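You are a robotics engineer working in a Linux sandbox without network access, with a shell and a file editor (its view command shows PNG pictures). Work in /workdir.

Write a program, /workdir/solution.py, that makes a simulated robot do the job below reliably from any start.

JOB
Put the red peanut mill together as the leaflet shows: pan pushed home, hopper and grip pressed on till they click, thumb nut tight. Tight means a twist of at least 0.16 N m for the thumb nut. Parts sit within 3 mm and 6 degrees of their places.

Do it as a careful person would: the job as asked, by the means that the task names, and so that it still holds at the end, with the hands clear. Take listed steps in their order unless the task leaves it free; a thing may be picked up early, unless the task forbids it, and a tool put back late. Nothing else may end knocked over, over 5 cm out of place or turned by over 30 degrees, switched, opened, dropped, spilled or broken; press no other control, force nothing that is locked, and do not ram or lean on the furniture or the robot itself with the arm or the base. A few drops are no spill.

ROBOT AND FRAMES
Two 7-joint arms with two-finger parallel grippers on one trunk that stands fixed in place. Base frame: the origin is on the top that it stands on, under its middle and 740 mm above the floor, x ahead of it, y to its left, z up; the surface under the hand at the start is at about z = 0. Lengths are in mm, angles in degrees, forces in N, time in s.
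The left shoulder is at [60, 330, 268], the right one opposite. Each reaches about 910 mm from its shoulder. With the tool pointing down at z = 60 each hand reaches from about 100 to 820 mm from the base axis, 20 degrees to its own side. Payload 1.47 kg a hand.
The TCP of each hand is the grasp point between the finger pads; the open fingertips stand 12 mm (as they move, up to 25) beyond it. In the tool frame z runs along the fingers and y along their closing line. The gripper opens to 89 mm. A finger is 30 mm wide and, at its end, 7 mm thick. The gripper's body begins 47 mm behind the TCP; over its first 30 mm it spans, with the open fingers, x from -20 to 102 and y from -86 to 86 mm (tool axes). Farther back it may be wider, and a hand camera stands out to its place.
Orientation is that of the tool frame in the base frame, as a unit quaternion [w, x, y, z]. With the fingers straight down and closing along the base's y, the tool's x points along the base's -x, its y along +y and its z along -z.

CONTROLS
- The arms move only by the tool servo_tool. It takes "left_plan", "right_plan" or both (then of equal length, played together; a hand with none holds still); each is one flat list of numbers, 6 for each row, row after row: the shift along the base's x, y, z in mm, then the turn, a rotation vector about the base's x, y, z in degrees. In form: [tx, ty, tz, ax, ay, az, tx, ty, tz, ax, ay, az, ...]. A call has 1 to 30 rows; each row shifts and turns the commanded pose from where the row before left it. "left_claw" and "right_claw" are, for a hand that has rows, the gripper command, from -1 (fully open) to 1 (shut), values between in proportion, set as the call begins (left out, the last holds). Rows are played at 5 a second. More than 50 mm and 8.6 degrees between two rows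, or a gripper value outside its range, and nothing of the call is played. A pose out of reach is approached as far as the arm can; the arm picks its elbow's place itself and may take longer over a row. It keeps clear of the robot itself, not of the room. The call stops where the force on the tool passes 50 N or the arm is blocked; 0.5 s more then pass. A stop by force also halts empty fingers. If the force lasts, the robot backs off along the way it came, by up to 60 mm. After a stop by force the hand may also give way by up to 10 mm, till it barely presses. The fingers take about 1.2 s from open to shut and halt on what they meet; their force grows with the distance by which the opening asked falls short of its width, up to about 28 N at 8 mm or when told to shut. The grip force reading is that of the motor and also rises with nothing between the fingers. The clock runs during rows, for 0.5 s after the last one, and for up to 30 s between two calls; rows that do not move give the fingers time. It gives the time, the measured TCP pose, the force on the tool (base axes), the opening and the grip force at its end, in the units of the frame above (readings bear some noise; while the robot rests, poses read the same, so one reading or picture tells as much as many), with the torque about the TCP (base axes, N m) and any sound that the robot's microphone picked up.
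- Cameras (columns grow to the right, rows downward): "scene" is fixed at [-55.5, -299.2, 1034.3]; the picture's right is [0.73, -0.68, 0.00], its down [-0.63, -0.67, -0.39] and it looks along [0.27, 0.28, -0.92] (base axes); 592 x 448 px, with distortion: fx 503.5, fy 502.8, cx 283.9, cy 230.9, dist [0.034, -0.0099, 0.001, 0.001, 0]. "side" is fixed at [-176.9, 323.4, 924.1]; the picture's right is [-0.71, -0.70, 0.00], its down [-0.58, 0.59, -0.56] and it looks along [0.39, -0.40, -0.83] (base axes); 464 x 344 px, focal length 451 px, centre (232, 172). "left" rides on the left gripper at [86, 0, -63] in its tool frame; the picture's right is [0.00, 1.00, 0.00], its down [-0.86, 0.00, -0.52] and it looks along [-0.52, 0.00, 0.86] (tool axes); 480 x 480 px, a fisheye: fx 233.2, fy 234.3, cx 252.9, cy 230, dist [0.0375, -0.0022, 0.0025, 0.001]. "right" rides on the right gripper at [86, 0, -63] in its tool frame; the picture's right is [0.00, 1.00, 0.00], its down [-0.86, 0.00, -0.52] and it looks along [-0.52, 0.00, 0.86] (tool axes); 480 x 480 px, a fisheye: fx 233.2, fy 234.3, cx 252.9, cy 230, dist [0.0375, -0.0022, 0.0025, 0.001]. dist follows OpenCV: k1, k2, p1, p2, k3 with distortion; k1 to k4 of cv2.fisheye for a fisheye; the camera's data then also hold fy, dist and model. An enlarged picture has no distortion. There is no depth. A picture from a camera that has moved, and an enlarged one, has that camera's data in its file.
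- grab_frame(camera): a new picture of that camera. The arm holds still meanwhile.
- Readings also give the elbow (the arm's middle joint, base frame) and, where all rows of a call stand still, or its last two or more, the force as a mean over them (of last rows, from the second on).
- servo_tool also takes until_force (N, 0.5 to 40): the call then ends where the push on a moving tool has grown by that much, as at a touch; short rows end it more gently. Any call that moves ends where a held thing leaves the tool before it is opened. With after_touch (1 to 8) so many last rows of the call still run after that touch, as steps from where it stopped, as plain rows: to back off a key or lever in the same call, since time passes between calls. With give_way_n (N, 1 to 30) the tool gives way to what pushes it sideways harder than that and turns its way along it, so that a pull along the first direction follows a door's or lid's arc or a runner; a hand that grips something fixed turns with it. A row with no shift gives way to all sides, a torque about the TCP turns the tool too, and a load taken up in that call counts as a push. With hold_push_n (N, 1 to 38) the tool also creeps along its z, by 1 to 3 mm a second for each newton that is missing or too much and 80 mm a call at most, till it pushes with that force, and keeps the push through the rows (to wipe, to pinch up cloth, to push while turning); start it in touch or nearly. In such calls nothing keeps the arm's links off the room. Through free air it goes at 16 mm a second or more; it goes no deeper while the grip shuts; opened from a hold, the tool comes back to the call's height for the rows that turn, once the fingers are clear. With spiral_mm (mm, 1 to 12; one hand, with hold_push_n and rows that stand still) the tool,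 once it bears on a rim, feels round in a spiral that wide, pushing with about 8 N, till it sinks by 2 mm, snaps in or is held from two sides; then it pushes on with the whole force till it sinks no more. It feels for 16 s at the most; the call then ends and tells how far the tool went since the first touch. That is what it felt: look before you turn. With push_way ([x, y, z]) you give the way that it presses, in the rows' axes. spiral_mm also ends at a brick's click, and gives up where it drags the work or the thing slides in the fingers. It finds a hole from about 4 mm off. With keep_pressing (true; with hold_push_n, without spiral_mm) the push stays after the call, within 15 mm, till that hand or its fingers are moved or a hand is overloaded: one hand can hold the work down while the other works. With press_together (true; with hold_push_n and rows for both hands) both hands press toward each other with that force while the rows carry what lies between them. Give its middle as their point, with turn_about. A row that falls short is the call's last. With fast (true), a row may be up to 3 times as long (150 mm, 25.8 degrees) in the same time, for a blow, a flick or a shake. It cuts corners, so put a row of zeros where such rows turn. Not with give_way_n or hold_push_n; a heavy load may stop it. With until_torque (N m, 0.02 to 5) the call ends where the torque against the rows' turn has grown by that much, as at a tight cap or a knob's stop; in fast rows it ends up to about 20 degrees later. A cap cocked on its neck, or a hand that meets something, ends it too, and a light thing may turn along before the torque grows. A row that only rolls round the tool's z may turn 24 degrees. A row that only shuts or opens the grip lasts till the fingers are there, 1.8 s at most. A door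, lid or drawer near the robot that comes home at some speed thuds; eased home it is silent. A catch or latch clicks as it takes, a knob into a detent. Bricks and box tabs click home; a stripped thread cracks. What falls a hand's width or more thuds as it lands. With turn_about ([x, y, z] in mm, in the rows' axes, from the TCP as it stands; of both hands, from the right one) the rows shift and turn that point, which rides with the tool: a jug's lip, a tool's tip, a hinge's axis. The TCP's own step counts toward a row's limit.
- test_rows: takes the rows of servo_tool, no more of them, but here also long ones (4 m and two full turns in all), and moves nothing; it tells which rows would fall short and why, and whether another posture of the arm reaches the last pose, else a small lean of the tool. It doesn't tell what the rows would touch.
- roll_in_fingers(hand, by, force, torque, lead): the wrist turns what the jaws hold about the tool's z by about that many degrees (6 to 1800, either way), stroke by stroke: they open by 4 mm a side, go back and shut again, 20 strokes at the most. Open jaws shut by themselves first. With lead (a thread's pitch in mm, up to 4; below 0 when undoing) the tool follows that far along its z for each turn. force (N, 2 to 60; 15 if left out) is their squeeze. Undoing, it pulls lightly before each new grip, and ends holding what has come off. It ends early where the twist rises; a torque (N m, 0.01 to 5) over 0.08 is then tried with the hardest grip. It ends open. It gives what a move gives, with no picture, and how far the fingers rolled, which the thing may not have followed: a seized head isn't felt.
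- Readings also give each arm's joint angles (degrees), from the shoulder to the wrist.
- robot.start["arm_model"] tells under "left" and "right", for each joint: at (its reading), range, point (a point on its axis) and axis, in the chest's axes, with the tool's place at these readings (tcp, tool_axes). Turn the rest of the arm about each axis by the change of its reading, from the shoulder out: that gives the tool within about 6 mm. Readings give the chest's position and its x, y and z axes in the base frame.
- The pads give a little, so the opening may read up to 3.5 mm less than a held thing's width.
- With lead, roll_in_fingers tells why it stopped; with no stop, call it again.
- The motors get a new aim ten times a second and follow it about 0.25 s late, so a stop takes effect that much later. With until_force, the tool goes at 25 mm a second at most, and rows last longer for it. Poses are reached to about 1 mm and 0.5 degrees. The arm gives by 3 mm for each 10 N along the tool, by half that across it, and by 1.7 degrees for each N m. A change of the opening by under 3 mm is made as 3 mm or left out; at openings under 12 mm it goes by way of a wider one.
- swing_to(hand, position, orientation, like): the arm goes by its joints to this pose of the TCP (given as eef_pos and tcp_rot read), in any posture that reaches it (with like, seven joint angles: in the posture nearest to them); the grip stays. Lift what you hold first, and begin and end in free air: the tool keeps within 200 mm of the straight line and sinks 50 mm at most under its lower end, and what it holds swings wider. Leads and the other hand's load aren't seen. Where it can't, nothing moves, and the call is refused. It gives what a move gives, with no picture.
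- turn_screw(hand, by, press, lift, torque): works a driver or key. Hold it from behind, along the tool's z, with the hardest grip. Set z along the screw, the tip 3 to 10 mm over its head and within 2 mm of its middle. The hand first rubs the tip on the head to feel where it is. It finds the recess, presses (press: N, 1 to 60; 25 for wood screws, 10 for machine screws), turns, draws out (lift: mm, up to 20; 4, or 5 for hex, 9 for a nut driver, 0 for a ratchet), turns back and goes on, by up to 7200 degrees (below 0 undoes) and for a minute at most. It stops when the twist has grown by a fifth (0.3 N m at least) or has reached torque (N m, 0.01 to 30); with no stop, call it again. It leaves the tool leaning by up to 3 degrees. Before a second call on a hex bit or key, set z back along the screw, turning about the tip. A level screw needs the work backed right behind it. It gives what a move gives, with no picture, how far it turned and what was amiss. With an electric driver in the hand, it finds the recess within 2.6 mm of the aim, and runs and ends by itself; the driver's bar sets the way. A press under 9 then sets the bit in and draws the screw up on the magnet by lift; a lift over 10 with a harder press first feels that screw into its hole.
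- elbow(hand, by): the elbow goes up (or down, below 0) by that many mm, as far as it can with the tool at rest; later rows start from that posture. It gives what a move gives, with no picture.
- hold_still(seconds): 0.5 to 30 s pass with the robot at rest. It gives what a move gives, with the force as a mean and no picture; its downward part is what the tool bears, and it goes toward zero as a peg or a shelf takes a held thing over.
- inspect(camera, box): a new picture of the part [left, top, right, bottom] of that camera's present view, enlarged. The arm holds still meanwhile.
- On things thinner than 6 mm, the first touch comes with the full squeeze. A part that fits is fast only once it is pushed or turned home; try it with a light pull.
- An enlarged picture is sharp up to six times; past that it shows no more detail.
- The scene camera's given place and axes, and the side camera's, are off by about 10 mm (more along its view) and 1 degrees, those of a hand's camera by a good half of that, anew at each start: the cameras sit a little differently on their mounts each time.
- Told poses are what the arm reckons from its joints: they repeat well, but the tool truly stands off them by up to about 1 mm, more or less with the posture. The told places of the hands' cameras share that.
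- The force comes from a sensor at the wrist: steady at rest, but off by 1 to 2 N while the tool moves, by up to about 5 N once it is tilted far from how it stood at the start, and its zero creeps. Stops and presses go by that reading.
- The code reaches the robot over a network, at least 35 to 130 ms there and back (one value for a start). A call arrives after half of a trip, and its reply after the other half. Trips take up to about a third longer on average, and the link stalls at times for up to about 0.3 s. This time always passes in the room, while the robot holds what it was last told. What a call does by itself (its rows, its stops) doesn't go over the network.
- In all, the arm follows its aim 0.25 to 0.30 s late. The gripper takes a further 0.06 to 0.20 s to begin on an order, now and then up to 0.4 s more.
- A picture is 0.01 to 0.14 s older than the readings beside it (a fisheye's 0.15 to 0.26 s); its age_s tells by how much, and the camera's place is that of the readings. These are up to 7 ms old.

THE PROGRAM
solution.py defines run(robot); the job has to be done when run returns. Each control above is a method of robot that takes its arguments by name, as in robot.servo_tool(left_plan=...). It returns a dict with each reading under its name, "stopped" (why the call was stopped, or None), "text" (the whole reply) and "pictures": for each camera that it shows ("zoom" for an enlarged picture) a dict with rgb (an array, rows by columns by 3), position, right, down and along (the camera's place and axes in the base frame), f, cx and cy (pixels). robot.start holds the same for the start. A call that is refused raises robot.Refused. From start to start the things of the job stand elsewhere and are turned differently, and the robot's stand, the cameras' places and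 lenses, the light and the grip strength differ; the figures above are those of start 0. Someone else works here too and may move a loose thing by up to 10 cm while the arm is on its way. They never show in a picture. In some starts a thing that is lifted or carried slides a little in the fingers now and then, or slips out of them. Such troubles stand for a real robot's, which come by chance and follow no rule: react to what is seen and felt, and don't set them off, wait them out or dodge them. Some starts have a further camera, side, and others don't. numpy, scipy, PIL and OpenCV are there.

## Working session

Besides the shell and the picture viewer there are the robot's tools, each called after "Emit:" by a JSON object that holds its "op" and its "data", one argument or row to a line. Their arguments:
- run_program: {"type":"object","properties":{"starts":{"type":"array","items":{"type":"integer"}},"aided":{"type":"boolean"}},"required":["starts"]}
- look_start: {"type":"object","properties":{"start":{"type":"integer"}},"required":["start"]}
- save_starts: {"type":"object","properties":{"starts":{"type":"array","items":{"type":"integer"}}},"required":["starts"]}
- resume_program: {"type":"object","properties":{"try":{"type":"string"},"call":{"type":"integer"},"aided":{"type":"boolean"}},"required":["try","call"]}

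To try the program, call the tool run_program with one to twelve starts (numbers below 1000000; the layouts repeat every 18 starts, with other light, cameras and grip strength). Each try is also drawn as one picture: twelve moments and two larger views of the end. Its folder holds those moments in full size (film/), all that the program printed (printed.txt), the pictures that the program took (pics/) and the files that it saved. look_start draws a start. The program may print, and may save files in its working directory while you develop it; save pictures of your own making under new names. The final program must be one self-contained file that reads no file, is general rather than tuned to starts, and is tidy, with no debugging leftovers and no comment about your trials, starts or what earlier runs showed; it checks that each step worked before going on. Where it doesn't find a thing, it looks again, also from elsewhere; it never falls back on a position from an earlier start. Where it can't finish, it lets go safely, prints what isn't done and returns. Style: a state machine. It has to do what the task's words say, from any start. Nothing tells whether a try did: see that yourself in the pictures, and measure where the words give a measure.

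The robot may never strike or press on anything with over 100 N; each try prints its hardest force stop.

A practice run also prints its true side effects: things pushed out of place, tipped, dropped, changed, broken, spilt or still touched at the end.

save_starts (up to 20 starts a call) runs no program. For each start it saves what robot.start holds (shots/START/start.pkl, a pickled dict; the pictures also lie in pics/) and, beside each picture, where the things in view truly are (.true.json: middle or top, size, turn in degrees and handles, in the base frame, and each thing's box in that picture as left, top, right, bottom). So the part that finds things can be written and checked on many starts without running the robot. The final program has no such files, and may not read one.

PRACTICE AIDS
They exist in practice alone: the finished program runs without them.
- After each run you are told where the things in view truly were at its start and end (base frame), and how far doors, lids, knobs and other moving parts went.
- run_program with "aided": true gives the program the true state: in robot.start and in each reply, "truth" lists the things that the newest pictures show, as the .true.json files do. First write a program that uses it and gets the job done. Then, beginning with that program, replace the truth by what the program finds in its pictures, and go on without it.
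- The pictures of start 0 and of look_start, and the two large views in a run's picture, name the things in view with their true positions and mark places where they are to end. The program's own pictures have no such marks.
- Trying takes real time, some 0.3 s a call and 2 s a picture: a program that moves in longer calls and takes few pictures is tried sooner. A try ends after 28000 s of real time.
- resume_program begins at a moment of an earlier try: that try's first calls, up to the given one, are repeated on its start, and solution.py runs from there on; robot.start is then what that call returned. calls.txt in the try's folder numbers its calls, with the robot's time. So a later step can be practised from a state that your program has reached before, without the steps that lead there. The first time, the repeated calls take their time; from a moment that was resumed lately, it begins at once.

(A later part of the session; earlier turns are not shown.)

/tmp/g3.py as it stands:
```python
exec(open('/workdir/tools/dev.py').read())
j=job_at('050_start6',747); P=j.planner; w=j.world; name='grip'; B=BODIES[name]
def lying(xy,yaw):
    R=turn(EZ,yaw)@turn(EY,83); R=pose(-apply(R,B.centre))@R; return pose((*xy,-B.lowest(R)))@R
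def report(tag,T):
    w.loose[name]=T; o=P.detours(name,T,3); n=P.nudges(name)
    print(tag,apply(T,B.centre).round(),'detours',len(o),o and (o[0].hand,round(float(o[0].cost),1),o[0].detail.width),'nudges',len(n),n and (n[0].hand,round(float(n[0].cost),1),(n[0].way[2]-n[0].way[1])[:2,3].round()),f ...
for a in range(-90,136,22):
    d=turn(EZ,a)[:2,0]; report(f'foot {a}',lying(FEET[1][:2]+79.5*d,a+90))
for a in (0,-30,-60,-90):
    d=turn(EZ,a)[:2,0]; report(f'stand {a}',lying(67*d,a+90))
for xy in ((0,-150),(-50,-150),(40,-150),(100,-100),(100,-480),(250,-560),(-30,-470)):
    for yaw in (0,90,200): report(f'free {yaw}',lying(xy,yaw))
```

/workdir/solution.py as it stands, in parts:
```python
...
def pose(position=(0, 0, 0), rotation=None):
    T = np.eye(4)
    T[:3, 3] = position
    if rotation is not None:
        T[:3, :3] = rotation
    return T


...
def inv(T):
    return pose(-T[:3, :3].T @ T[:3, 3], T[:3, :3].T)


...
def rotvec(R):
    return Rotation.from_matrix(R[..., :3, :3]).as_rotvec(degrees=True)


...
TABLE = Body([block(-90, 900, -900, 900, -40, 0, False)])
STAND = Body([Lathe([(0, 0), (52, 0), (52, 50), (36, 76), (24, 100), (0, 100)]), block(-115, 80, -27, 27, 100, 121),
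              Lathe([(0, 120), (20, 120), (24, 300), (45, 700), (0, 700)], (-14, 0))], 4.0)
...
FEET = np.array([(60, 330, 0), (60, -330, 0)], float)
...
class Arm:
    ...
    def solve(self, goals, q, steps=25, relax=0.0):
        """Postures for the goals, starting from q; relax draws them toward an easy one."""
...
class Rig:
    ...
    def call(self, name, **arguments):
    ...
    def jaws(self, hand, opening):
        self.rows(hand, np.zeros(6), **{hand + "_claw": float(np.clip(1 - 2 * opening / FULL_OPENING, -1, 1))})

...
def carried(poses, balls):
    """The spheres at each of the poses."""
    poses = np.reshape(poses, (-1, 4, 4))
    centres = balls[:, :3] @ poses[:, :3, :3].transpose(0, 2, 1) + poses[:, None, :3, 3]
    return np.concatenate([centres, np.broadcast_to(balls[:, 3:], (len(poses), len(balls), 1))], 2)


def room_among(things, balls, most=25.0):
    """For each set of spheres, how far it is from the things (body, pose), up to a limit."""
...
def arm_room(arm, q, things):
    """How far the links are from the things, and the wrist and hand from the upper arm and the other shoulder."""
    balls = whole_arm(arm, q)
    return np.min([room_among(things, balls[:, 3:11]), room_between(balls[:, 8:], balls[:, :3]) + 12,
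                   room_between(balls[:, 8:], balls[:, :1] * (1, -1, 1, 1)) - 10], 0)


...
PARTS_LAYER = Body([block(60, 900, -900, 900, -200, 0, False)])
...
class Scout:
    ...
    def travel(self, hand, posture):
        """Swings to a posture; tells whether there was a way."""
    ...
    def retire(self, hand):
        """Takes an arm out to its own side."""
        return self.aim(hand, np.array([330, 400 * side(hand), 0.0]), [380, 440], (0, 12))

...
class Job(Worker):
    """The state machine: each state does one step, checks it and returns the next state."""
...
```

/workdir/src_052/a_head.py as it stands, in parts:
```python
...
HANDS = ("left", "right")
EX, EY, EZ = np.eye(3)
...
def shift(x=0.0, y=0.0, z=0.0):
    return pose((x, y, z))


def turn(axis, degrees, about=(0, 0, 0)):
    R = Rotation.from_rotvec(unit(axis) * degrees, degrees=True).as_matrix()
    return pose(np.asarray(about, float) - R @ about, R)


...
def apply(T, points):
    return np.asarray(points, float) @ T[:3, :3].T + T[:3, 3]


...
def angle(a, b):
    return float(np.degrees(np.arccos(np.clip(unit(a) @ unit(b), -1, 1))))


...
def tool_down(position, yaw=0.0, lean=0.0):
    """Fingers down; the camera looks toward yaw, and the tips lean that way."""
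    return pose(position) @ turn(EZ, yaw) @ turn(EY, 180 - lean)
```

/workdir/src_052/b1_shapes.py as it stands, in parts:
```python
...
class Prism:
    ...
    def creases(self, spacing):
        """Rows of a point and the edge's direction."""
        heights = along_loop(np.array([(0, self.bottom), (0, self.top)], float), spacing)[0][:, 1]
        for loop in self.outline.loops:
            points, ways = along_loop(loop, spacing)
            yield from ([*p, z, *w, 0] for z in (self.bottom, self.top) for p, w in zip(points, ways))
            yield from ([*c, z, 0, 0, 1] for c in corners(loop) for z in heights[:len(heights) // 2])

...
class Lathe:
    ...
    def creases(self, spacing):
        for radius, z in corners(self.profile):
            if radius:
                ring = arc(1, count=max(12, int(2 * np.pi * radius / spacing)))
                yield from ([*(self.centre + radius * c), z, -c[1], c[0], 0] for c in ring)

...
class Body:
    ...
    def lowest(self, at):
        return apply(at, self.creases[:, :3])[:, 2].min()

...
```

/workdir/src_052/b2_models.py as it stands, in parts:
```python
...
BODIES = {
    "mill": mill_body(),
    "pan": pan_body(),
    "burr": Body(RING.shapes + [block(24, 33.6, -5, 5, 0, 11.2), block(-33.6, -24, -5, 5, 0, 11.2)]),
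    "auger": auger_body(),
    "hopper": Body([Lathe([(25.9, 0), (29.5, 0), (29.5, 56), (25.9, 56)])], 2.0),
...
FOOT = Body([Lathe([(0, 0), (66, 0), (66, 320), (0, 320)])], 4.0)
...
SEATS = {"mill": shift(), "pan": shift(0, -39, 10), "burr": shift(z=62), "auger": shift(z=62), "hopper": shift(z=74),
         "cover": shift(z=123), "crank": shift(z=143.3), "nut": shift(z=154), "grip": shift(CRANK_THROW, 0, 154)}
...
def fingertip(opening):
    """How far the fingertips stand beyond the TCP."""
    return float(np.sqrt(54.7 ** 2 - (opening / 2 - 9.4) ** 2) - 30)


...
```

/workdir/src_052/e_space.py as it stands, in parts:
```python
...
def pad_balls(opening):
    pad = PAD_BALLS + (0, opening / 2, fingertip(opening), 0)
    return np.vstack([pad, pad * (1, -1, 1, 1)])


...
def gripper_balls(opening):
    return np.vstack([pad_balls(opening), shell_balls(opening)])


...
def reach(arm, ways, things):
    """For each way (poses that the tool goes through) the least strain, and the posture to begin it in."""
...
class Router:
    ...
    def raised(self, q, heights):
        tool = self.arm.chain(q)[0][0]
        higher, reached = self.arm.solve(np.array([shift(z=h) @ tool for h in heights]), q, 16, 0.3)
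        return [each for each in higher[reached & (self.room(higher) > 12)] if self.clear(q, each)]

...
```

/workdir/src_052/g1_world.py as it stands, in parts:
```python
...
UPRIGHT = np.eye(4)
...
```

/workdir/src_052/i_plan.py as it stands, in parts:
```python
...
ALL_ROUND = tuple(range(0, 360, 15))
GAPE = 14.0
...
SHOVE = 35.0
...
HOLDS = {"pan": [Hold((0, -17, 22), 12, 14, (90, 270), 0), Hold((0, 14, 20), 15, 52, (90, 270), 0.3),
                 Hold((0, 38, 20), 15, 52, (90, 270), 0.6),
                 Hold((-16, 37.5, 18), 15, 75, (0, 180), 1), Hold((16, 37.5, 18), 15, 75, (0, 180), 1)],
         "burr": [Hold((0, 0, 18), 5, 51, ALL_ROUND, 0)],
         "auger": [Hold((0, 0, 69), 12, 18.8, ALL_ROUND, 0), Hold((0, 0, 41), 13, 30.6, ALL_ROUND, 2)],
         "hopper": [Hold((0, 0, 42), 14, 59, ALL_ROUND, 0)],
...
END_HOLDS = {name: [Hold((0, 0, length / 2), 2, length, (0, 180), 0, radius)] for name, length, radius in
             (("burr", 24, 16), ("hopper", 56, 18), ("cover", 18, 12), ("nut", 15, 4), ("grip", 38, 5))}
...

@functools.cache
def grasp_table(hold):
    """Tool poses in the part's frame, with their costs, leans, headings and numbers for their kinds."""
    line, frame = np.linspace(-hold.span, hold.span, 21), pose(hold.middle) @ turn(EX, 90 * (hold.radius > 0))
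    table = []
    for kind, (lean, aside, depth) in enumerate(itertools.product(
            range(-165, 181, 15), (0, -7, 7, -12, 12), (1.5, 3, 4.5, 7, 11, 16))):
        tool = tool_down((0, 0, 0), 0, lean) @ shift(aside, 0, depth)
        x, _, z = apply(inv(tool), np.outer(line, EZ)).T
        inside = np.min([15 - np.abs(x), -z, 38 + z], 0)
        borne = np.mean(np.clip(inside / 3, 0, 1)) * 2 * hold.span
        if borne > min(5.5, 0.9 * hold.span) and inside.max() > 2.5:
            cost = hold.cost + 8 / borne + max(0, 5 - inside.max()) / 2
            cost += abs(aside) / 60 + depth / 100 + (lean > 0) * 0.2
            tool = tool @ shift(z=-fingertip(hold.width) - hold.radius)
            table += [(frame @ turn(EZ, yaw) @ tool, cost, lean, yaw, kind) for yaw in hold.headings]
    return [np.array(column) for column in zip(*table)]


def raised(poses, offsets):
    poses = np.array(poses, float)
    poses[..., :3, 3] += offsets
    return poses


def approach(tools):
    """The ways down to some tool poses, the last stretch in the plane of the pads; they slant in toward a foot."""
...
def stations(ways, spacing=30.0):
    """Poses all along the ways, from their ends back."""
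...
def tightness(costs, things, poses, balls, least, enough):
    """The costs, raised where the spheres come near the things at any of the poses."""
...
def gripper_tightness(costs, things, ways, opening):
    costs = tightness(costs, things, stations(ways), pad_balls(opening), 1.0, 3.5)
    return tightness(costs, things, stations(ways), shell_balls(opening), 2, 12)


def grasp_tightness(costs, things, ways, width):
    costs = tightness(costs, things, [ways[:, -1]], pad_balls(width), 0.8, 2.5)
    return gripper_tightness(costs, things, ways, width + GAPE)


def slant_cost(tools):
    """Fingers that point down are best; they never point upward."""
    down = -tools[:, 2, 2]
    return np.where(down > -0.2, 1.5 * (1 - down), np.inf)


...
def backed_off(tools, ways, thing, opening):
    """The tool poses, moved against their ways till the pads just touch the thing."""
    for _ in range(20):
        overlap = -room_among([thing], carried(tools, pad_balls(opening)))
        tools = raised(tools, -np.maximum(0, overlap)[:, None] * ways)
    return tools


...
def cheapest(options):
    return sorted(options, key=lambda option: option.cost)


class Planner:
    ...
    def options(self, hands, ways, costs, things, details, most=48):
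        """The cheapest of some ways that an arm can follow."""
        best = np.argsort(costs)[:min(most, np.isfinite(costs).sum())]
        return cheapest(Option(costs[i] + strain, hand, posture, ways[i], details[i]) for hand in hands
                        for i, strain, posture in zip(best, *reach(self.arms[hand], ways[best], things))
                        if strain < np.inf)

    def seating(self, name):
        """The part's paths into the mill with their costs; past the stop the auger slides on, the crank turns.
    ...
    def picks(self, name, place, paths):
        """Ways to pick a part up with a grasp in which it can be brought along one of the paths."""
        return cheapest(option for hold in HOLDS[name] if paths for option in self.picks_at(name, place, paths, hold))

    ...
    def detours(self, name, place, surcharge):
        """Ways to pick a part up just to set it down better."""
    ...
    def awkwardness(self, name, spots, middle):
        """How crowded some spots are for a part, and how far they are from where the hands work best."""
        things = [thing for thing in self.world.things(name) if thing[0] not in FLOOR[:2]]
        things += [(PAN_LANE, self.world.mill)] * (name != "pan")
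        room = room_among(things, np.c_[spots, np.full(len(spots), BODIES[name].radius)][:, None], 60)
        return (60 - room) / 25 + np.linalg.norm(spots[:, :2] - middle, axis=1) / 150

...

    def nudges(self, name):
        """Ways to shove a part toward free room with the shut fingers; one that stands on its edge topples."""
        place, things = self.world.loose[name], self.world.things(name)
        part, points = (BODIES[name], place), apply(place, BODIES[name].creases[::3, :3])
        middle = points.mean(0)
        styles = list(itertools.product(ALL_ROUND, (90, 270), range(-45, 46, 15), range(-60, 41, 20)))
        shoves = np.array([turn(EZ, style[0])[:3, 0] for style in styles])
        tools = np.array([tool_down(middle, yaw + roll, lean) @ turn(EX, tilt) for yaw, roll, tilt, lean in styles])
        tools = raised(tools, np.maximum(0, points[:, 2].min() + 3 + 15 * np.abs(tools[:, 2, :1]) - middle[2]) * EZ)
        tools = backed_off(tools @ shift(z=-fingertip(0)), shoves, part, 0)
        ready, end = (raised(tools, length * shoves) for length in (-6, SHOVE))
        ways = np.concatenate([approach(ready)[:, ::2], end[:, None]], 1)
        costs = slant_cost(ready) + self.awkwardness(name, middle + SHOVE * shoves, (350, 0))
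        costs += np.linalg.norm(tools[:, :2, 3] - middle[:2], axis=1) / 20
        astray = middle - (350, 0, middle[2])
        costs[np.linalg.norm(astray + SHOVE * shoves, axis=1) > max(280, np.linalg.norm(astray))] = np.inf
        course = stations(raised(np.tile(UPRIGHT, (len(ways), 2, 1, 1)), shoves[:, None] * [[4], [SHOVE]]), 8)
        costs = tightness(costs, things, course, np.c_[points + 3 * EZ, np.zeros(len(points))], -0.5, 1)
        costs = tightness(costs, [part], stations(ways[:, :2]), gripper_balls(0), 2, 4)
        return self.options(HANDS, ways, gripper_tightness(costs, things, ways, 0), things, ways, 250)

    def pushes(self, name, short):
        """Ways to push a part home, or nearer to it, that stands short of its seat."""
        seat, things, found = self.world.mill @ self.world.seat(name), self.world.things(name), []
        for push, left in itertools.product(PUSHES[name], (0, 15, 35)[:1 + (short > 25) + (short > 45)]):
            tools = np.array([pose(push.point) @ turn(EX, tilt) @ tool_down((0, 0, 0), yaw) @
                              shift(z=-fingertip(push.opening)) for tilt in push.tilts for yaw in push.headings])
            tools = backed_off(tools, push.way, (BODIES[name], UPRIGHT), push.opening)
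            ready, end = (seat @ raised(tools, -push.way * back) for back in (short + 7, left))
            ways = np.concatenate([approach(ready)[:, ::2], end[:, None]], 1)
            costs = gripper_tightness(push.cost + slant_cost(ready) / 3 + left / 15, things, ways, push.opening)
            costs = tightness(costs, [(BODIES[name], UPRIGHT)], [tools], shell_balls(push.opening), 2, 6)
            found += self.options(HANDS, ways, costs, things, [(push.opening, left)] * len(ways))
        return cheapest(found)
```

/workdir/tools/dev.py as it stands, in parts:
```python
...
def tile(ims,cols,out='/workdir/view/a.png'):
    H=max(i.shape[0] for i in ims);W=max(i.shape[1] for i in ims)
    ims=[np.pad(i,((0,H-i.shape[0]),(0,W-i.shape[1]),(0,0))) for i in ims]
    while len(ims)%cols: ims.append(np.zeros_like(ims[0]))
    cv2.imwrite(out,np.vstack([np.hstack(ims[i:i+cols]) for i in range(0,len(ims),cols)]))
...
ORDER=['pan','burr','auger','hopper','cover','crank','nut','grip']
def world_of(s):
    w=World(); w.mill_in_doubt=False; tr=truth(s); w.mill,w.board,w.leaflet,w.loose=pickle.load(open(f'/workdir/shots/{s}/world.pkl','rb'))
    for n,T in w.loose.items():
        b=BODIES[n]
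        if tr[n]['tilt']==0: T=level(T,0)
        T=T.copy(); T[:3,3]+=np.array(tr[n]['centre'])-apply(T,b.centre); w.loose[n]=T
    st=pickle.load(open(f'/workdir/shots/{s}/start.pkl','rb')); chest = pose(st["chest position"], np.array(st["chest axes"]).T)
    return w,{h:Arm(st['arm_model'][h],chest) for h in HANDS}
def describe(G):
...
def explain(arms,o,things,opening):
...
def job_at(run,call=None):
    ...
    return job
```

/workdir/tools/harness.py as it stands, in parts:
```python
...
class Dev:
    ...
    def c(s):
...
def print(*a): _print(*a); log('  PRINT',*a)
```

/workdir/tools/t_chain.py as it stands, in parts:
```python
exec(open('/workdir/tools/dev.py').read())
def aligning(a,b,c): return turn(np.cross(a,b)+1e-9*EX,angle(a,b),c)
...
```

```bash
cd /workdir && time python3 /tmp/g3.py 2>&1 | head -16; grep -n "grip" runs/052_start9/log.txt | tail -32 | cut -c1-200
```

```text
foot -90 [  60. -410.   14.] detours 0 [] nudges 5 ('right', 11.9, array([41.,  0.]))
foot -68 [  90. -404.   14.] detours 0 [] nudges 3 ('right', 11.4, array([40., 11.]))
foot -46 [ 115. -387.   14.] detours 0 [] nudges 3 ('right', 11.3, array([29., 29.]))
foot -24 [ 133. -362.   14.] detours 0 [] nudges 4 ('right', 10.7, array([21., 36.]))
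foot -2 [ 139. -333.   14.] detours 0 [] nudges 2 ('right', 11.2, array([11., 40.]))
foot 20 [ 135. -303.   14.] detours 2 ('left', 23.5, 38) nudges 0 []
foot 42 [ 119. -277.   14.] detours 1 ('left', 23.9, 38) nudges 1 ('left', 12.4, array([ 36., -21.]))
foot 64 [  95. -259.   14.] detours 2 ('left', 23.5, 38) nudges 2 ('right', 11.8, array([ 36., -21.]))
foot 86 [  66. -251.   14.] detours 1 ('left', 28.1, 38) nudges 2 ('right', 12.1, array([41.,  0.]))
foot 108 [  35. -254.   14.] detours 0 [] nudges 3 ('right', 11.6, array([40., 11.]))
foot 130 [   9. -269.   14.] detours 1 ('left', 28.0, 38) nudges 8 ('left', 10.5, array([29., 29.]))
stand 0 [67.  0. 14.] detours 0 [] nudges 4 ('left', 8.8, array([11., 40.]))
stand -30 [ 58. -33.  14.] detours 0 [] nudges 6 ('left', 7.5, array([21., 36.]))
stand -60 [ 34. -58.  14.] detours 1 ('right', 31.6, 38) nudges 2 ('left', 8.0, array([36., 20.]))
stand -90 [  0. -67.  14.] detours 1 ('right', 30.9, 38) nudges 4 ('right', 11.0, array([ 40., -11.]))
free 0 [   0. -150.   14.] detours 51 ('left', 6.5, 29) nudges 157 ('right', 5.5, array([41.,  0.]))
96:434 grip seek (sim 660, real 762)
97:   examine 446 grip [0.6, 0.64] w0.59 n431 [139.5 342.7  15.1] tilt 84 yaw -92 
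98:446 grip pick (sim 677, real 783)
100:448 grip nudge (sim 683, real 789)
101:  PRINT grip, nudge: no way was found
103:448 grip recover (sim 683, real 790)
104:448 grip seek (sim 683, real 790)
105:   examine 461 grip [0.03, 0.19] w0.09 n407 [61.6 43.4 13.5] tilt 89 yaw 131 
106:   examine 470 grip [0.62, 0.64] w0.61 n410 [139.  342.7  14.8] tilt 84 yaw -92 
107:470 grip pick (sim 712, real 823)
109:472 grip nudge (sim 718, real 828)
110:  PRINT grip, nudge: no way was found
112:472 grip recover (sim 718, real 829)
113:472 grip seek (sim 718, real 829)
114:   examine 486 grip [0.01, 0.2] w0.07 n408 [70.5 50.9 15.8] tilt 78 yaw 1 
115:   examine 504 grip [0.3, 0.37] w0.20 n370 [-143.1  616.4   23.1] tilt 90 yaw -168 
116:   examine 504 grip [0.3, 0.37] w0.20 n370 [-143.1  616.4   23.1] tilt 90 yaw -168 
117:   examine 511 grip [0.63, 0.63] w0.61 n423 [139.9 342.6  15.6] tilt 84 yaw -93 
118:511 grip pick (sim 784, real 891)
120:513 grip nudge (sim 790, real 896)
121:  PRINT grip, nudge: no way was found
123:513 grip recover (sim 790, real 897)
124:513 grip seek (sim 790, real 897)
125:   examine 527 grip [0.04, 0.18] w0.08 n413 [70.  47.7 11.9] tilt 83 yaw -1 
126:   examine 539 grip [0.18, 0.21] w0.09 n201 [-136.4  588.8   23.4] tilt 106 yaw -149 
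127:   examine 545 grip [0.64, 0.64] w0.61 n415 [139.1 342.7  14.9] tilt 84 yaw -77 
128:545 grip pick (sim 838, real 940)
130:547 grip nudge (sim 844, real 945)
131:  PRINT grip, nudge: no way was found
133:547 grip give_up (sim 844, real 946)
134:  PRINT Not done: grip
136:end 549 sim 847.3 real 951 {'grip': 10} mill [339.1  78.6   8. ] -5.3
real	0m28.728s
user	0m47.501s
sys	0m2.199s
```

```bash
cd /workdir && cat > /tmp/g4.py <<'E'
exec(open('/workdir/tools/dev.py').read())
j=job_at('052_start9',446); P=j.planner; w=j.world; name='grip'; B=BODIES[name]
self=P
place, things = self.world.loose[name], self.world.things(name)
print(apply(place,B.centre),place[:3,2])
part, points = (BODIES[name], place), apply(place, BODIES[name].creases[::3, :3])
middle = points.mean(0)
styles = list(itertools.product(ALL_ROUND, (90, 270), range(-45, 46, 15), range(-60, 41, 20)))
shoves = np.array([turn(EZ, style[0])[:3, 0] for style in styles])
tools = np.array([tool_down(middle, yaw + roll, lean) @ turn(EX, tilt) for yaw, roll, tilt, lean in styles])
tools = raised(tools, np.maximum(0, points[:, 2].min() + 3 + 15 * np.abs(tools[:, 2, :1]) - middle[2]) * EZ)
tools = backed_off(tools @ shift(z=-fingertip(0)), shoves, part, 0)
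ready, end = (raised(tools, length * shoves) for length in (-6, SHOVE))
ways = np.concatenate([approach(ready)[:, ::2], end[:, None]], 1)
S=np.array(styles)
def rep(t,c): print(t,np.isfinite(c).sum(),dict(Counter(S[np.isfinite(c),0].tolist())))
costs = slant_cost(ready) + self.awkwardness(name, middle + SHOVE * shoves, (350, 0)); rep('all',costs)
astray = middle - (350, 0, middle[2])
c0=costs.copy()
costs[np.linalg.norm(astray + SHOVE * shoves, axis=1) > max(280, np.linalg.norm(astray))] = np.inf; rep('inward',costs)
for costs in (costs,c0):
    course = stations(raised(np.tile(UPRIGHT, (len(ways), 2, 1, 1)), shoves[:, None] * [[4], [SHOVE]]), 8)
    costs = tightness(costs, things, course, np.c_[points + 3 * EZ, np.zeros(len(points))], -0.5, 1); rep('course',costs)
    costs = tightness(costs, [part], stations(ways[:, :2]), gripper_balls(0), 2, 4); rep('own',costs)
    costs=gripper_tightness(costs, things, ways, 0); rep('gripper',costs)
    for h in HANDS:
        i=np.flatnonzero(np.isfinite(costs)); r=reach(P.arms[h],ways[i],things)[0]; c=np.full(len(costs),np.inf); c[i]=r; rep(h,c)
        r=reach(P.arms[h],ways[i,1:2],things)[0]; c=np.full(len(costs),np.inf); c[i]=r; rep(h+' ready only',c)
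        r=reach(P.arms[h],ways[i,1:2],[])[0]; c=np.full(len(costs),np.inf); c[i]=r; rep(h+' ready only, no things',c)
    print([tuple(s) for s in S[np.isfinite(costs)].tolist()][:80])
E
python3 /tmp/g4.py; grep -h "robot's body" runs/0*/log.txt | wc -l
```

```text
[139.5  342.69  15.12] [-0.31 -0.94  0.1 ]
all 2016 {0: 84, 15: 84, 30: 84, 45: 84, 60: 84, 75: 84, 90: 84, 105: 84, 120: 84, 135: 84, 150: 84, 165: 84, 180: 84, 195: 84, 210: 84, 225: 84, 240: 84, 255: 84, 270: 84, 285: 84, 300: 84, 315: 84, 330: 84, 345: 84}
inward 924 {0: 84, 15: 84, 225: 84, 240: 84, 255: 84, 270: 84, 285: 84, 300: 84, 315: 84, 330: 84, 345: 84}
course 420 {0: 84, 15: 84, 315: 84, 330: 84, 345: 84}
own 217 {0: 34, 15: 35, 315: 52, 330: 51, 345: 45}
gripper 0 {}
left 0 {}
left ready only 0 {}
left ready only, no things 0 {}
right 0 {}
right ready only 0 {}
right ready only, no things 0 {}
[]
course 588 {0: 84, 15: 84, 30: 84, 45: 84, 315: 84, 330: 84, 345: 84}
own 294 {0: 34, 15: 35, 30: 36, 45: 41, 315: 52, 330: 51, 345: 45}
gripper 0 {}
left 0 {}
left ready only 0 {}
left ready only, no things 0 {}
right 0 {}
right ready only 0 {}
right ready only, no things 0 {}
[]
33
```

```bash
cd /workdir && sed -n 98,100p runs/052_start9/log.txt | cut -c1-250; cat > /tmp/g5.py <<'E'
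exec(open('/workdir/tools/dev.py').read())
j=job_at('052_start9',446); P=j.planner; w=j.world; name='grip'; B=BODIES[name]
place, things = w.loose[name], w.things(name)
for o in P.picks(name,place,P.seating(name))+P.detours(name,place,3):
    T=o.way[-1]; print(o.hand,round(o.cost,1),o.detail.width,'tcp',T[:3,3],'z',T[:3,2],'y',T[:3,1],explain(j.rig.arms,o,things,o.detail.width+GAPE))
for hold in HOLDS[name]+END_HOLDS[name]:
    grasps, priors, leans, yaws, _ = grasp_table(hold); ways=approach(place@grasps)
    for tag,th in (('all',things),('nofoot',[t for t in things if t[0] is not FOOT])):
        own = [(BODIES[name], place)]
        c = tightness(priors + slant_cost(ways[:, -1]), own, [ways[:, -1]], pad_balls(hold.width), -1.3, -1)
        c = grasp_tightness(c, th, ways, hold.width); c=tightness(c, own, stations(ways), gripper_balls(hold.width + GAPE), 2, 4)
        i=np.flatnonzero(np.isfinite(c)); print(hold.width,tag,len(i),len(set(zip(leans[i],yaws[i]))),[ (h,int(np.isfinite(reach(P.arms[h],ways[i],things)[0]).sum())) for h in HANDS] if len(i) else '')
        if tag=='all': print(sorted(set(zip(leans[i].tolist(),yaws[i].tolist()))))
E
python3 /tmp/g5.py
```

```text
446 grip pick (sim 677, real 783)
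   > 448 test_rows ["and would fall short: row 1, 2 (row 1: the arm would meet the robot's body; short by 19.0 mm and 0.0 degrees; "]
448 grip nudge (sim 683, real 789)
left 29.1 38 tcp [160.82 337.12  28.63] z [-0.82  0.22 -0.52] y [ 0.31  0.94 -0.1 ] pads foot 1.3; shell board 11.6; strain 3.3 links ? 25 self 45 q [23, 14, -14, 154, -3, 70, 168]
29 all 0 0 
[]
29 nofoot 457 49 [('left', 41), ('right', 6)]
38 all 5 2 [('left', 2), ('right', 0)]
[(-150, 180), (120, 0)]
38 nofoot 236 14 [('left', 26), ('right', 0)]
```

```bash
cd /workdir && cat > /tmp/probe.py <<'E'

import re,pickle
def run(robot):
    job=Job(robot); rig=job.rig; out=[]
    job.world.hazards=lambda loaded=False:[(TABLE,UPRIGHT),(STAND,UPRIGHT),*((FOOT,pose(f)) for f in FEET),(PARTS_LAYER,shift(z=150))]
    job.world.leaflet=None
    for h in HANDS: rig.jaws(h,0)
    job.retire('right')
    hand='left'
    for bearing in (0,-45,45):
      d=turn(EZ,bearing)[:3,0]
      for lean,roll in ((0,0),(20,0),(40,0),(60,0),(20,180),(40,180),(30,90),(45,90),(45,270)):
        R=tool_down((0,0,0),bearing+180,lean)@turn(EZ,roll)
        tip=FEET[0]+190*d+15*EZ
        T=pose(tip)@R@shift(z=-fingertip(0)); top=shift(z=190)@T
        c,q=reach(rig.arms[hand],np.array([[top,T]]),[])
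        if not np.isfinite(c[0]) or not job.travel(hand,q[0]): print(bearing,lean,roll,'no way'); continue
        res=[]
        for r in (130,110,100,90,80,70,60):
            G=pose(FEET[0]+r*d+15*EZ)@R@shift(z=-fingertip(0))
            rows=[np.r_[(b-a)[:3,3],rotvec(b@inv(a))] for a,b in itertools.pairwise([rig.aims[hand],T,G])]
            t=rig.call('test_rows',left_plan=np.ravel(rows).tolist())['text']
            if 'fall short' in t:
                qq=rig.arms[hand].solve(np.array([G]),q[0],20)[0][0]
                res=(r,t[t.index('fall short'):][:150],'model foot room',round(room_among([(FOOT,pose(FEET[0]))],carried(G,gripper_balls(0)))[0],1),'arm',round(arm_room(rig.arms[hand],qq,[])[0],1),qq.round().tolist()); break
        print(bearing,lean,roll,res)
E
cat src/*.py /tmp/probe.py > solution.py
```

```text
(no output)
```

Emit:
{"op": "run_program", "data": {
  "starts": [0]
}}

```text
start 0: the program ran to its end; ended at 61 s after 122 calls; force stops 0; side effects: none; picture: runs/054_start0/film.png
truly, at the start (base frame, mm): peanut mill middle [244.0, -20.0, 90.0], turned -91.0 degrees; catch pan middle [140.0, 167.0, 23.0], turned -60.0 degrees; ring burr middle [91.0, -144.0, 12.0], turned -47.0 degrees; auger middle [250.0, -306.0, 54.0], turned 122.0 degrees; hopper cover middle [378.0, 222.0, 17.0], turned 101.0 degrees; crank middle [363.0, -169.0, 29.0], turned -107.0 degrees; hopper middle [229.0, 263.0, 36.0], turned -175.0 degrees; thumb nut middle [380.0, 114.0, 16.0], turned 69.0 degrees; crank grip middle [356.0, -417.0, 14.0], turned -99.0 degrees; mill leaflet middle [558.0, -130.0, 133.0], turned -89.0 degrees; mill board middle [294.0, -21.0, 12.0], turned -91.0 degrees
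truly, at the end (base frame, mm): peanut mill middle [244.0, -20.0, 90.0], turned -91.0 degrees; catch pan middle [140.0, 167.0, 23.0], turned -60.0 degrees; ring burr middle [91.0, -144.0, 12.0], turned -47.0 degrees; auger middle [250.0, -306.0, 54.0], turned 122.0 degrees; hopper cover middle [378.0, 222.0, 17.0], turned 101.0 degrees; crank middle [363.0, -169.0, 29.0], turned -107.0 degrees; hopper middle [229.0, 263.0, 36.0], turned -175.0 degrees; thumb nut middle [380.0, 114.0, 16.0], turned 69.0 degrees; crank grip middle [356.0, -417.0, 14.0], turned -99.0 degrees
5 45 90 (70, "fall short: row 2 (row 2: the arm would meet the robot's body; short by 10.0 mm and 0.0 degrees; no clear posture reaches the last pose from here)", 'model foot room', np.float64(-0.3), 'arm', np.float64(25.0), [52.0, -4.0, -7.0, 167.0, -1.0, 62.0, -90.0])
-45 45 270 (70, "fall short: row 2 (row 2: the arm would meet the robot's body; short by 10.0 mm and 0.0 degrees; no clear posture reaches the last pose from here)", 'model foot room', np.float64(-0.3), 'arm', np.float64(25.0), [53.0, -4.0, -8.0, 167.0, -1.0, 62.0, 91.0])
45 0 0 no way
45 20 0 (80, "fall short: row 2 (row 2: the arm would meet the robot's body; short by 9.0 mm and 0.0 degrees; no clear posture reaches the last pose from here)", 'model foot room', np.float64(-4.2), 'arm', np.float64(25.0), [-37.0, -54.0, -19.0, 173.0, -17.0, 69.0, 9.0])
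45 40 0 (80, "fall short: row 2 (row 2: the arm would meet the robot's body; short by 3.0 mm and 0.0 degrees; no clear posture reaches the last pose from here; it d", 'model foot room', np.float64(2.7), 'arm', np.float64(25.0), [-26.0, -10.0, -20.0, 169.0, -4.0, 60.0, 3.0])
45 60 0 (70, "fall short: row 2 (row 2: the arm would meet the robot's body; short by 9.0 mm and 0.0 degrees; no clear posture reaches the last pose from here)", 'model foot room', np.float64(-3.5), 'arm', np.float64(25.0), [-27.0, 16.0, -16.0, 154.0, 4.0, 71.0, -4.0])
45 20 180 (130, "fall short: row 2 (row 2: the arm would meet the robot's body; short by 8.0 mm and 0.0 degrees; no clear posture reaches the last pose from here; it d", 'model foot room', np.float64(-13.3), 'arm', np.float64(25.0), [-15.0, -33.0, -41.0, 173.0, -27.0, 55.0, -161.0])
45 40 180 no way
45 30 90 (80, "fall short: row 2 (row 2: the arm would meet the robot's body; short by 11.0 mm and 0.0 degrees; no clear posture reaches the last pose from here)", 'model foot room', np.float64(-1.8), 'arm', np.float64(25.0), [-28.0, -27.0, -23.0, 173.0, -12.0, 59.0, -81.0])
45 45 90 (70, "fall short: row 2 (row 2: the arm would meet the robot's body; short by 10.0 mm and 0.0 degrees; no clear posture reaches the last pose from here)", 'model foot room', np.float64(-0.3), 'arm', np.float64(25.0), [-25.0, -4.0, -20.0, 167.0, -2.0, 62.0, -89.0])
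45 45 270 (70, "fall short: row 2 (row 2: the arm would meet the robot's body; short by 10.0 mm and 0.0 degrees; no clear posture reaches the last pose from here)", 'model foot room', np.float64(-0.3), 'arm', np.float64(25.0), [-25.0, -4.0, -20.0, 167.0, -2.0, 62.0, 91.0])
```

```bash
cd /workdir && sed "s/fall short: row 2 (row 2: the arm would meet the robot's body;//; s/np.float64//g; s/and 0.0 degrees.*\", 'model/ model/" runs/054_start0/printed.txt | cut -c1-170
```

```text
0 0 0 no way
0 20 0 (90, 'fall short: row 2 (row 2: joint 4 at its end (1 is at the shoulder); short by 16.0 mm and 0.0 degrees; no clear posture reaches the last pose from her', 'mod
0 40 0 (80, " short by 9.0 mm  model foot room', (2.7), 'arm', (25.0), [13.0, -10.0, -14.0, 169.0, -3.0, 60.0, 2.0])
0 60 0 (80, " short by 5.0 mm  model foot room', (6.5), 'arm', (25.0), [12.0, 16.0, -11.0, 152.0, 3.0, 72.0, -3.0])
0 20 180 (130, " short by 8.0 mm  model foot room', (-13.3), 'arm', (25.0), [28.0, -32.0, -37.0, 173.0, -24.0, 54.0, -163.0])
0 40 180 no way
0 30 90 (90, " short by 6.0 mm  model foot room', (8.2), 'arm', (25.0), [12.0, -23.0, -16.0, 173.0, -7.0, 57.0, -85.0])
0 45 90 (80, " short by 6.0 mm  model foot room', (9.7), 'arm', (25.0), [14.0, -3.0, -14.0, 165.0, -1.0, 63.0, -89.0])
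0 45 270 (80, " short by 6.0 mm  model foot room', (9.7), 'arm', (25.0), [14.0, -3.0, -15.0, 165.0, -1.0, 63.0, 91.0])
-45 0 0 no way
-45 20 0 (80, " short by 9.0 mm  model foot room', (-4.2), 'arm', (25.0), [48.0, -54.0, -8.0, 173.0, -7.0, 69.0, 4.0])
-45 40 0 (80, " short by 3.0 mm  model foot room', (2.7), 'arm', (25.0), [53.0, -9.0, -9.0, 169.0, -2.0, 60.0, 1.0])
-45 60 0 (70, " short by 9.0 mm  model foot room', (-3.5), 'arm', (25.0), [53.0, 15.0, -8.0, 154.0, 2.0, 71.0, -2.0])
-45 20 180 no way
-45 40 180 no way
-45 30 90 (80, " short by 11.0 mm  model foot room', (-1.8), 'arm', (25.0), [52.0, -26.0, -9.0, 173.0, -5.0, 58.0, -87.0])
-45 45 90 (70, " short by 10.0 mm  model foot room', (-0.3), 'arm', (25.0), [52.0, -4.0, -7.0, 167.0, -1.0, 62.0, -90.0])
-45 45 270 (70, " short by 10.0 mm  model foot room', (-0.3), 'arm', (25.0), [53.0, -4.0, -8.0, 167.0, -1.0, 62.0, 91.0])
45 0 0 no way
45 20 0 (80, " short by 9.0 mm  model foot room', (-4.2), 'arm', (25.0), [-37.0, -54.0, -19.0, 173.0, -17.0, 69.0, 9.0])
45 40 0 (80, " short by 3.0 mm  model foot room', (2.7), 'arm', (25.0), [-26.0, -10.0, -20.0, 169.0, -4.0, 60.0, 3.0])
45 60 0 (70, " short by 9.0 mm  model foot room', (-3.5), 'arm', (25.0), [-27.0, 16.0, -16.0, 154.0, 4.0, 71.0, -4.0])
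45 20 180 (130, " short by 8.0 mm  model foot room', (-13.3), 'arm', (25.0), [-15.0, -33.0, -41.0, 173.0, -27.0, 55.0, -161.0])
45 40 180 no way
45 30 90 (80, " short by 11.0 mm  model foot room', (-1.8), 'arm', (25.0), [-28.0, -27.0, -23.0, 173.0, -12.0, 59.0, -81.0])
45 45 90 (70, " short by 10.0 mm  model foot room', (-0.3), 'arm', (25.0), [-25.0, -4.0, -20.0, 167.0, -2.0, 62.0, -89.0])
45 45 270 (70, " short by 10.0 mm  model foot room', (-0.3), 'arm', (25.0), [-25.0, -4.0, -20.0, 167.0, -2.0, 62.0, 91.0])
```

```bash
cd /workdir && python3 - <<'E'
import re
p='src/i_plan.py'; s=open(p).read()
a=s.index('    def nudges(self, name):'); b=s.index('    def pushes(self')
new='''    def nudges(self, name):
        """Ways to shove a part toward free room with the shut fingers; one that stands on its edge topples.

        The robot keeps its fingertips so far from its feet that a part which lies there is shoved off its middle.
        """
        place, things = self.world.loose[name], self.world.things(name)
        part, points = (BODIES[name], place), apply(place, BODIES[name].creases[::3, :3])
        middle, outline = points.mean(0), np.c_[points + 3 * EZ, np.zeros(len(points))]
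        styles = list(itertools.product(ALL_ROUND, (90, 270), range(-45, 46, 15), range(-60, 41, 20), (0, -10, 10)))
        shoves = np.array([turn(EZ, style[0])[:3, 0] for style in styles])
        tools = np.array([tool_down(middle + aside * np.cross(EZ, shove), yaw + roll, lean) @ turn(EX, tilt)
                          for shove, (yaw, roll, tilt, lean, aside) in zip(shoves, styles)])
        tools = raised(tools, np.maximum(0, points[:, 2].min() + 3 + 15 * np.abs(tools[:, 2, :1]) - middle[2]) * EZ)
        tools = backed_off(tools @ shift(z=-fingertip(0)), shoves, part, 0)
        ready, end = (raised(tools, length * shoves) for length in (-6, SHOVE))
        ways = np.concatenate([approach(ready)[:, ::2], end[:, None]], 1)
        costs = slant_cost(ready) + self.awkwardness(name, middle + SHOVE * shoves, (350, 0))
        costs += np.linalg.norm(tools[:, :2, 3] - middle[:2], axis=1) / 20 + np.abs(styles)[:, -1] / 5
        astray = middle - (350, 0, middle[2])
        costs[np.linalg.norm(astray + SHOVE * shoves, axis=1) > max(280, np.linalg.norm(astray))] = np.inf
        course = stations(raised(np.tile(UPRIGHT, (len(ways), 2, 1, 1)), shoves[:, None] * [[4], [SHOVE]]), 8)
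        costs = tightness(costs, things, course, outline, min(0, room_among(things, outline[None])[0]) - 0.5, 1)
        costs = tightness(costs, [part], stations(ways[:, :2]), gripper_balls(0), 2, 4)
        costs = tightness(costs, [(FOOT, pose(foot)) for foot in FEET], stations(ways), pad_balls(0), 12, 18)
        return self.options(HANDS, ways, gripper_tightness(costs, things, ways, 0), things, ways, 250)

'''
open(p,'w').write(s[:a]+new+s[b:])
E
cat > /tmp/g6.py <<'E'
exec(open('/workdir/tools/dev.py').read())
j=job_at('052_start9',446); P=j.planner; w=j.world; name='grip'; B=BODIES[name]
place, things = w.loose[name], w.things(name)
pts=apply(place,B.creases[::3,:3]); print('overlap',room_among([(FOOT,pose(FEET[0]))],np.c_[pts,0*pts[:,0]][None]))
t=time.time(); n=P.nudges(name); print(len(n),time.time()-t)
for o in n[:10]:
    T=o.way[1]; print(o.hand,round(o.cost,1),'tip',apply(T,(0,0,fingertip(0))),'z',T[:3,2],'shove',(o.way[2]-T)[:2,3],explain(j.rig.arms,o,things,0))
E
python3 /tmp/g6.py; time python3 /tmp/g3.py 2>&1 | head -16
```

```text
overlap [-2.82]
0 3.12520432472229
foot -90 [  60. -410.   14.] detours 0 [] nudges 2 ('right', 14.1, array([41.,  0.]))
foot -68 [  90. -404.   14.] detours 0 [] nudges 1 ('right', 13.7, array([40., 11.]))
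foot -46 [ 115. -387.   14.] detours 0 [] nudges 1 ('right', 13.5, array([29., 29.]))
foot -24 [ 133. -362.   14.] detours 0 [] nudges 3 ('right', 13.0, array([21., 36.]))
foot -2 [ 139. -333.   14.] detours 0 [] nudges 1 ('right', 13.7, array([ 0., 41.]))
foot 20 [ 135. -303.   14.] detours 2 ('left', 23.5, 38) nudges 0 []
foot 42 [ 119. -277.   14.] detours 1 ('left', 23.9, 38) nudges 0 []
foot 64 [  95. -259.   14.] detours 2 ('left', 23.5, 38) nudges 2 ('left', 13.8, array([ 40., -11.]))
foot 86 [  66. -251.   14.] detours 1 ('left', 28.1, 38) nudges 2 ('right', 14.0, array([41.,  0.]))
foot 108 [  35. -254.   14.] detours 0 [] nudges 1 ('right', 14.2, array([40., 11.]))
foot 130 [   9. -269.   14.] detours 1 ('left', 28.0, 38) nudges 4 ('left', 12.7, array([29., 29.]))
stand 0 [67.  0. 14.] detours 0 [] nudges 7 ('left', 8.8, array([11., 40.]))
stand -30 [ 58. -33.  14.] detours 0 [] nudges 17 ('left', 7.5, array([21., 36.]))
stand -60 [ 34. -58.  14.] detours 1 ('right', 31.6, 38) nudges 18 ('left', 8.0, array([36., 20.]))
stand -90 [  0. -67.  14.] detours 1 ('right', 30.9, 38) nudges 21 ('right', 10.8, array([41.,  0.]))
free 0 [   0. -150.   14.] detours 51 ('left', 6.5, 29) nudges 157 ('right', 5.5, array([41.,  0.]))
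real	1m5.391s
user	1m44.844s
sys	0m3.636s
```

```bash
cd /workdir && sed -i 's/range(-45, 46, 15), range(-60, 41, 20), (0, -10, 10)))/range(-45, 46, 15), range(-60, 61, 15), (0, -10, 10)))/' src/i_plan.py && cat > /tmp/g7.py <<'E'
exec(open('/workdir/tools/dev.py').read())
def lying(xy,yaw):
    B=BODIES['grip']; R=turn(EZ,yaw)@turn(EY,83); R=pose(-apply(R,B.centre))@R; return pose((*xy,-B.lowest(R)))@R
src=inspect.getsource(Planner.nudges)
import textwrap
src=textwrap.dedent(src).split('\n'); out=[]
for l in src:
    if l.strip().startswith('return'):
        out.append("    costs=gripper_tightness(costs, things, ways, 0); rep('gripper',costs,styles)")
        out.append("    i=np.flatnonzero(np.isfinite(costs))")
        out.append("    for h in HANDS if len(i) else []:\n        c=np.full(len(costs),np.inf); c[i]=reach(self.arms[h],ways[i],things)[0]; rep(h,c,styles)")
        out.append("    print([styles[k] for k in i][:30])")
    out.append(l)
    if l.strip().startswith('costs'): out.append(f"    rep({l.strip()[:40]!r},costs,styles)")
def rep(t,c,S): S=np.array(S); print('  ',t,np.isfinite(c).sum(),dict(Counter(S[np.isfinite(c),0].tolist())) if np.isfinite(c).sum()<3000 else '')
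exec('\n'.join(out))
j=job_at('052_start9',446); print(len(nudges(j.planner,'grip')))
j=job_at('050_start6',747)
for a in (20,42):
    d=turn(EZ,a)[:2,0]; j.world.loose['grip']=lying(FEET[1][:2]+79.5*d,a+90); print(a,len(nudges(j.planner,'grip')))
E
python3 /tmp/g7.py
```

```text
   costs = slant_cost(ready) + self.awkward 9072 
   costs += np.linalg.norm(tools[:, :2, 3]  9072 
   costs[np.linalg.norm(astray + SHOVE * sh 4158 
   costs = tightness(costs, things, course, 3024 
   costs = tightness(costs, [part], station 1756 {0: 166, 15: 150, 270: 274, 285: 262, 300: 254, 315: 240, 330: 212, 345: 198}
   costs = tightness(costs, [(FOOT, pose(fo 66 {270: 24, 285: 30, 300: 12}
   gripper 19 {270: 7, 285: 10, 300: 2}
   left 6 {270: 3, 285: 3}
   right 0 {}
[(270, 90, -15, -60, 10), (270, 90, -15, -45, 10), (270, 90, 0, -60, 10), (270, 90, 0, -45, 10), (270, 90, 15, -45, 10), (270, 90, 30, -45, 10), (270, 90, 45, -45, 10), (285, 90, -15, -60, 10), (285, 90, -15, -45, 10), (285, 90, 0, -60, 10), (285, 90, 0, -45, 10), (285, 90, 15, -45, 10), (285, 90, 30, -45, 10), (285, 90, 45, -45, 10), (285, 270, -15, 30, 10), (285, 270, 0, 30, 10), (285, 270, 15, 30, 10), (300, 90, -15, -60, 10), (300, 90, 0, -60, 10)]
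6
   costs = slant_cost(ready) + self.awkward 9072 
   costs += np.linalg.norm(tools[:, :2, 3]  9072 
   costs[np.linalg.norm(astray + SHOVE * sh 4536 
   costs = tightness(costs, things, course, 1890 {45: 378, 60: 378, 75: 378, 90: 378, 105: 378}
   costs = tightness(costs, [part], station 1212 {45: 194, 60: 224, 75: 248, 90: 270, 105: 276}
   costs = tightness(costs, [(FOOT, pose(fo 28 {90: 6, 105: 22}
   gripper 4 {90: 3, 105: 1}
   left 1 {105: 1}
   right 0 {}
[(90, 270, -15, -60, -10), (90, 270, 0, -60, -10), (90, 270, 15, -60, -10), (105, 270, 0, -45, -10)]
20 1
   costs = slant_cost(ready) + self.awkward 9072 
   costs += np.linalg.norm(tools[:, :2, 3]  9072 
   costs[np.linalg.norm(astray + SHOVE * sh 4536 
   costs = tightness(costs, things, course, 4536 
   costs = tightness(costs, [part], station 2564 {0: 190, 15: 148, 30: 148, 45: 152, 60: 186, 75: 220, 90: 246, 105: 262, 120: 272, 135: 276, 330: 242, 345: 222}
   costs = tightness(costs, [(FOOT, pose(fo 30 {120: 14, 135: 16}
   gripper 3 {120: 2, 135: 1}
   left 0 {}
   right 0 {}
[(120, 270, -15, -60, -10), (120, 270, 0, -45, -10), (135, 270, -15, -45, -10)]
42 0
```

```bash
cd /workdir && cat > /tmp/cmp.py <<'E'
exec(open('/workdir/tools/dev.py').read())
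src=open('/workdir/src/i_plan.py').read()
a=src.index('@functools.cache\ndef grasp_table'); b=src.index('def raised(')
old=src[a:b]; new=old.replace("max(0, 5 - inside.max()) / 2","max(0, 5 - inside.max()) ** 2"); assert old!=new
res={}
for tag,code in (('old',old),('new',new)):
    exec(code)
    for s in range(18):
        w,arms=world_of(s); P=Planner(arms,w)
        for n in ORDER:
            if n in ('auger','grip','nut') and n in w.loose and (n=='grip' or angle(w.loose[n][:3,2],EZ)>20):
                o=P.picks(n,w.loose[n],P.seating(n))
                if not o or o[0].cost>7: o=cheapest(o+P.detours(n,w.loose[n],3))
                res.setdefault((s,n),[]).append((round(o[0].cost,1),o[0].hand,describe(o[0].detail.pose),o[0].posture.round().astype(int).tolist()) if o else None)
            w.loose.pop(n,None); w.seats[n]=SEATS[n]
for k,(a,b) in res.items():
    if a!=b: print(k,a,'\n     ->',b)
print(len(res))
E
time python3 /tmp/cmp.py
```

```text
(10, 'auger') (np.float64(8.6), 'right', 'yaw  -30 lean   90 at [-19.  11.  76.]', [-2, -22, -17, 149, -6, 84, -87]) 
     -> (np.float64(10.3), 'right', 'yaw  -15 lean   45 at [-22.   6.  75.]', [-31, -23, -24, 155, 20, 85, -125])
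(14, 'grip') (np.float64(5.2), 'right', 'yaw   15 lean   15 at [-16.  -4.  41.]', [134, -7, 5, 152, -31, 95, 142]) 
     -> (np.float64(5.5), 'right', 'yaw   15 lean   30 at [-18.  -5.  36.]', [124, -20, 6, 155, -27, 88, 132])
(15, 'grip') (np.float64(6.8), 'right', 'yaw  -15 lean   90 at [-21.   6.  15.]', [14, -9, -15, 141, 26, 47, -50]) 
     -> (np.float64(7.0), 'right', 'yaw  -15 lean   90 at [-19.   5.  15.]', [14, -9, -15, 141, 26, 46, -50])
25
real	1m34.126s
user	1m51.977s
sys	0m0.379s
```

```bash
cd /workdir && sed -i 's|max(0, 5 - inside.max()) / 2|max(0, 5 - inside.max()) ** 2|' src/i_plan.py && DROPS="{'grip':['foot','foot']}" FAULTS="{'practice'}" tools/mk.sh
```

```text
built
```

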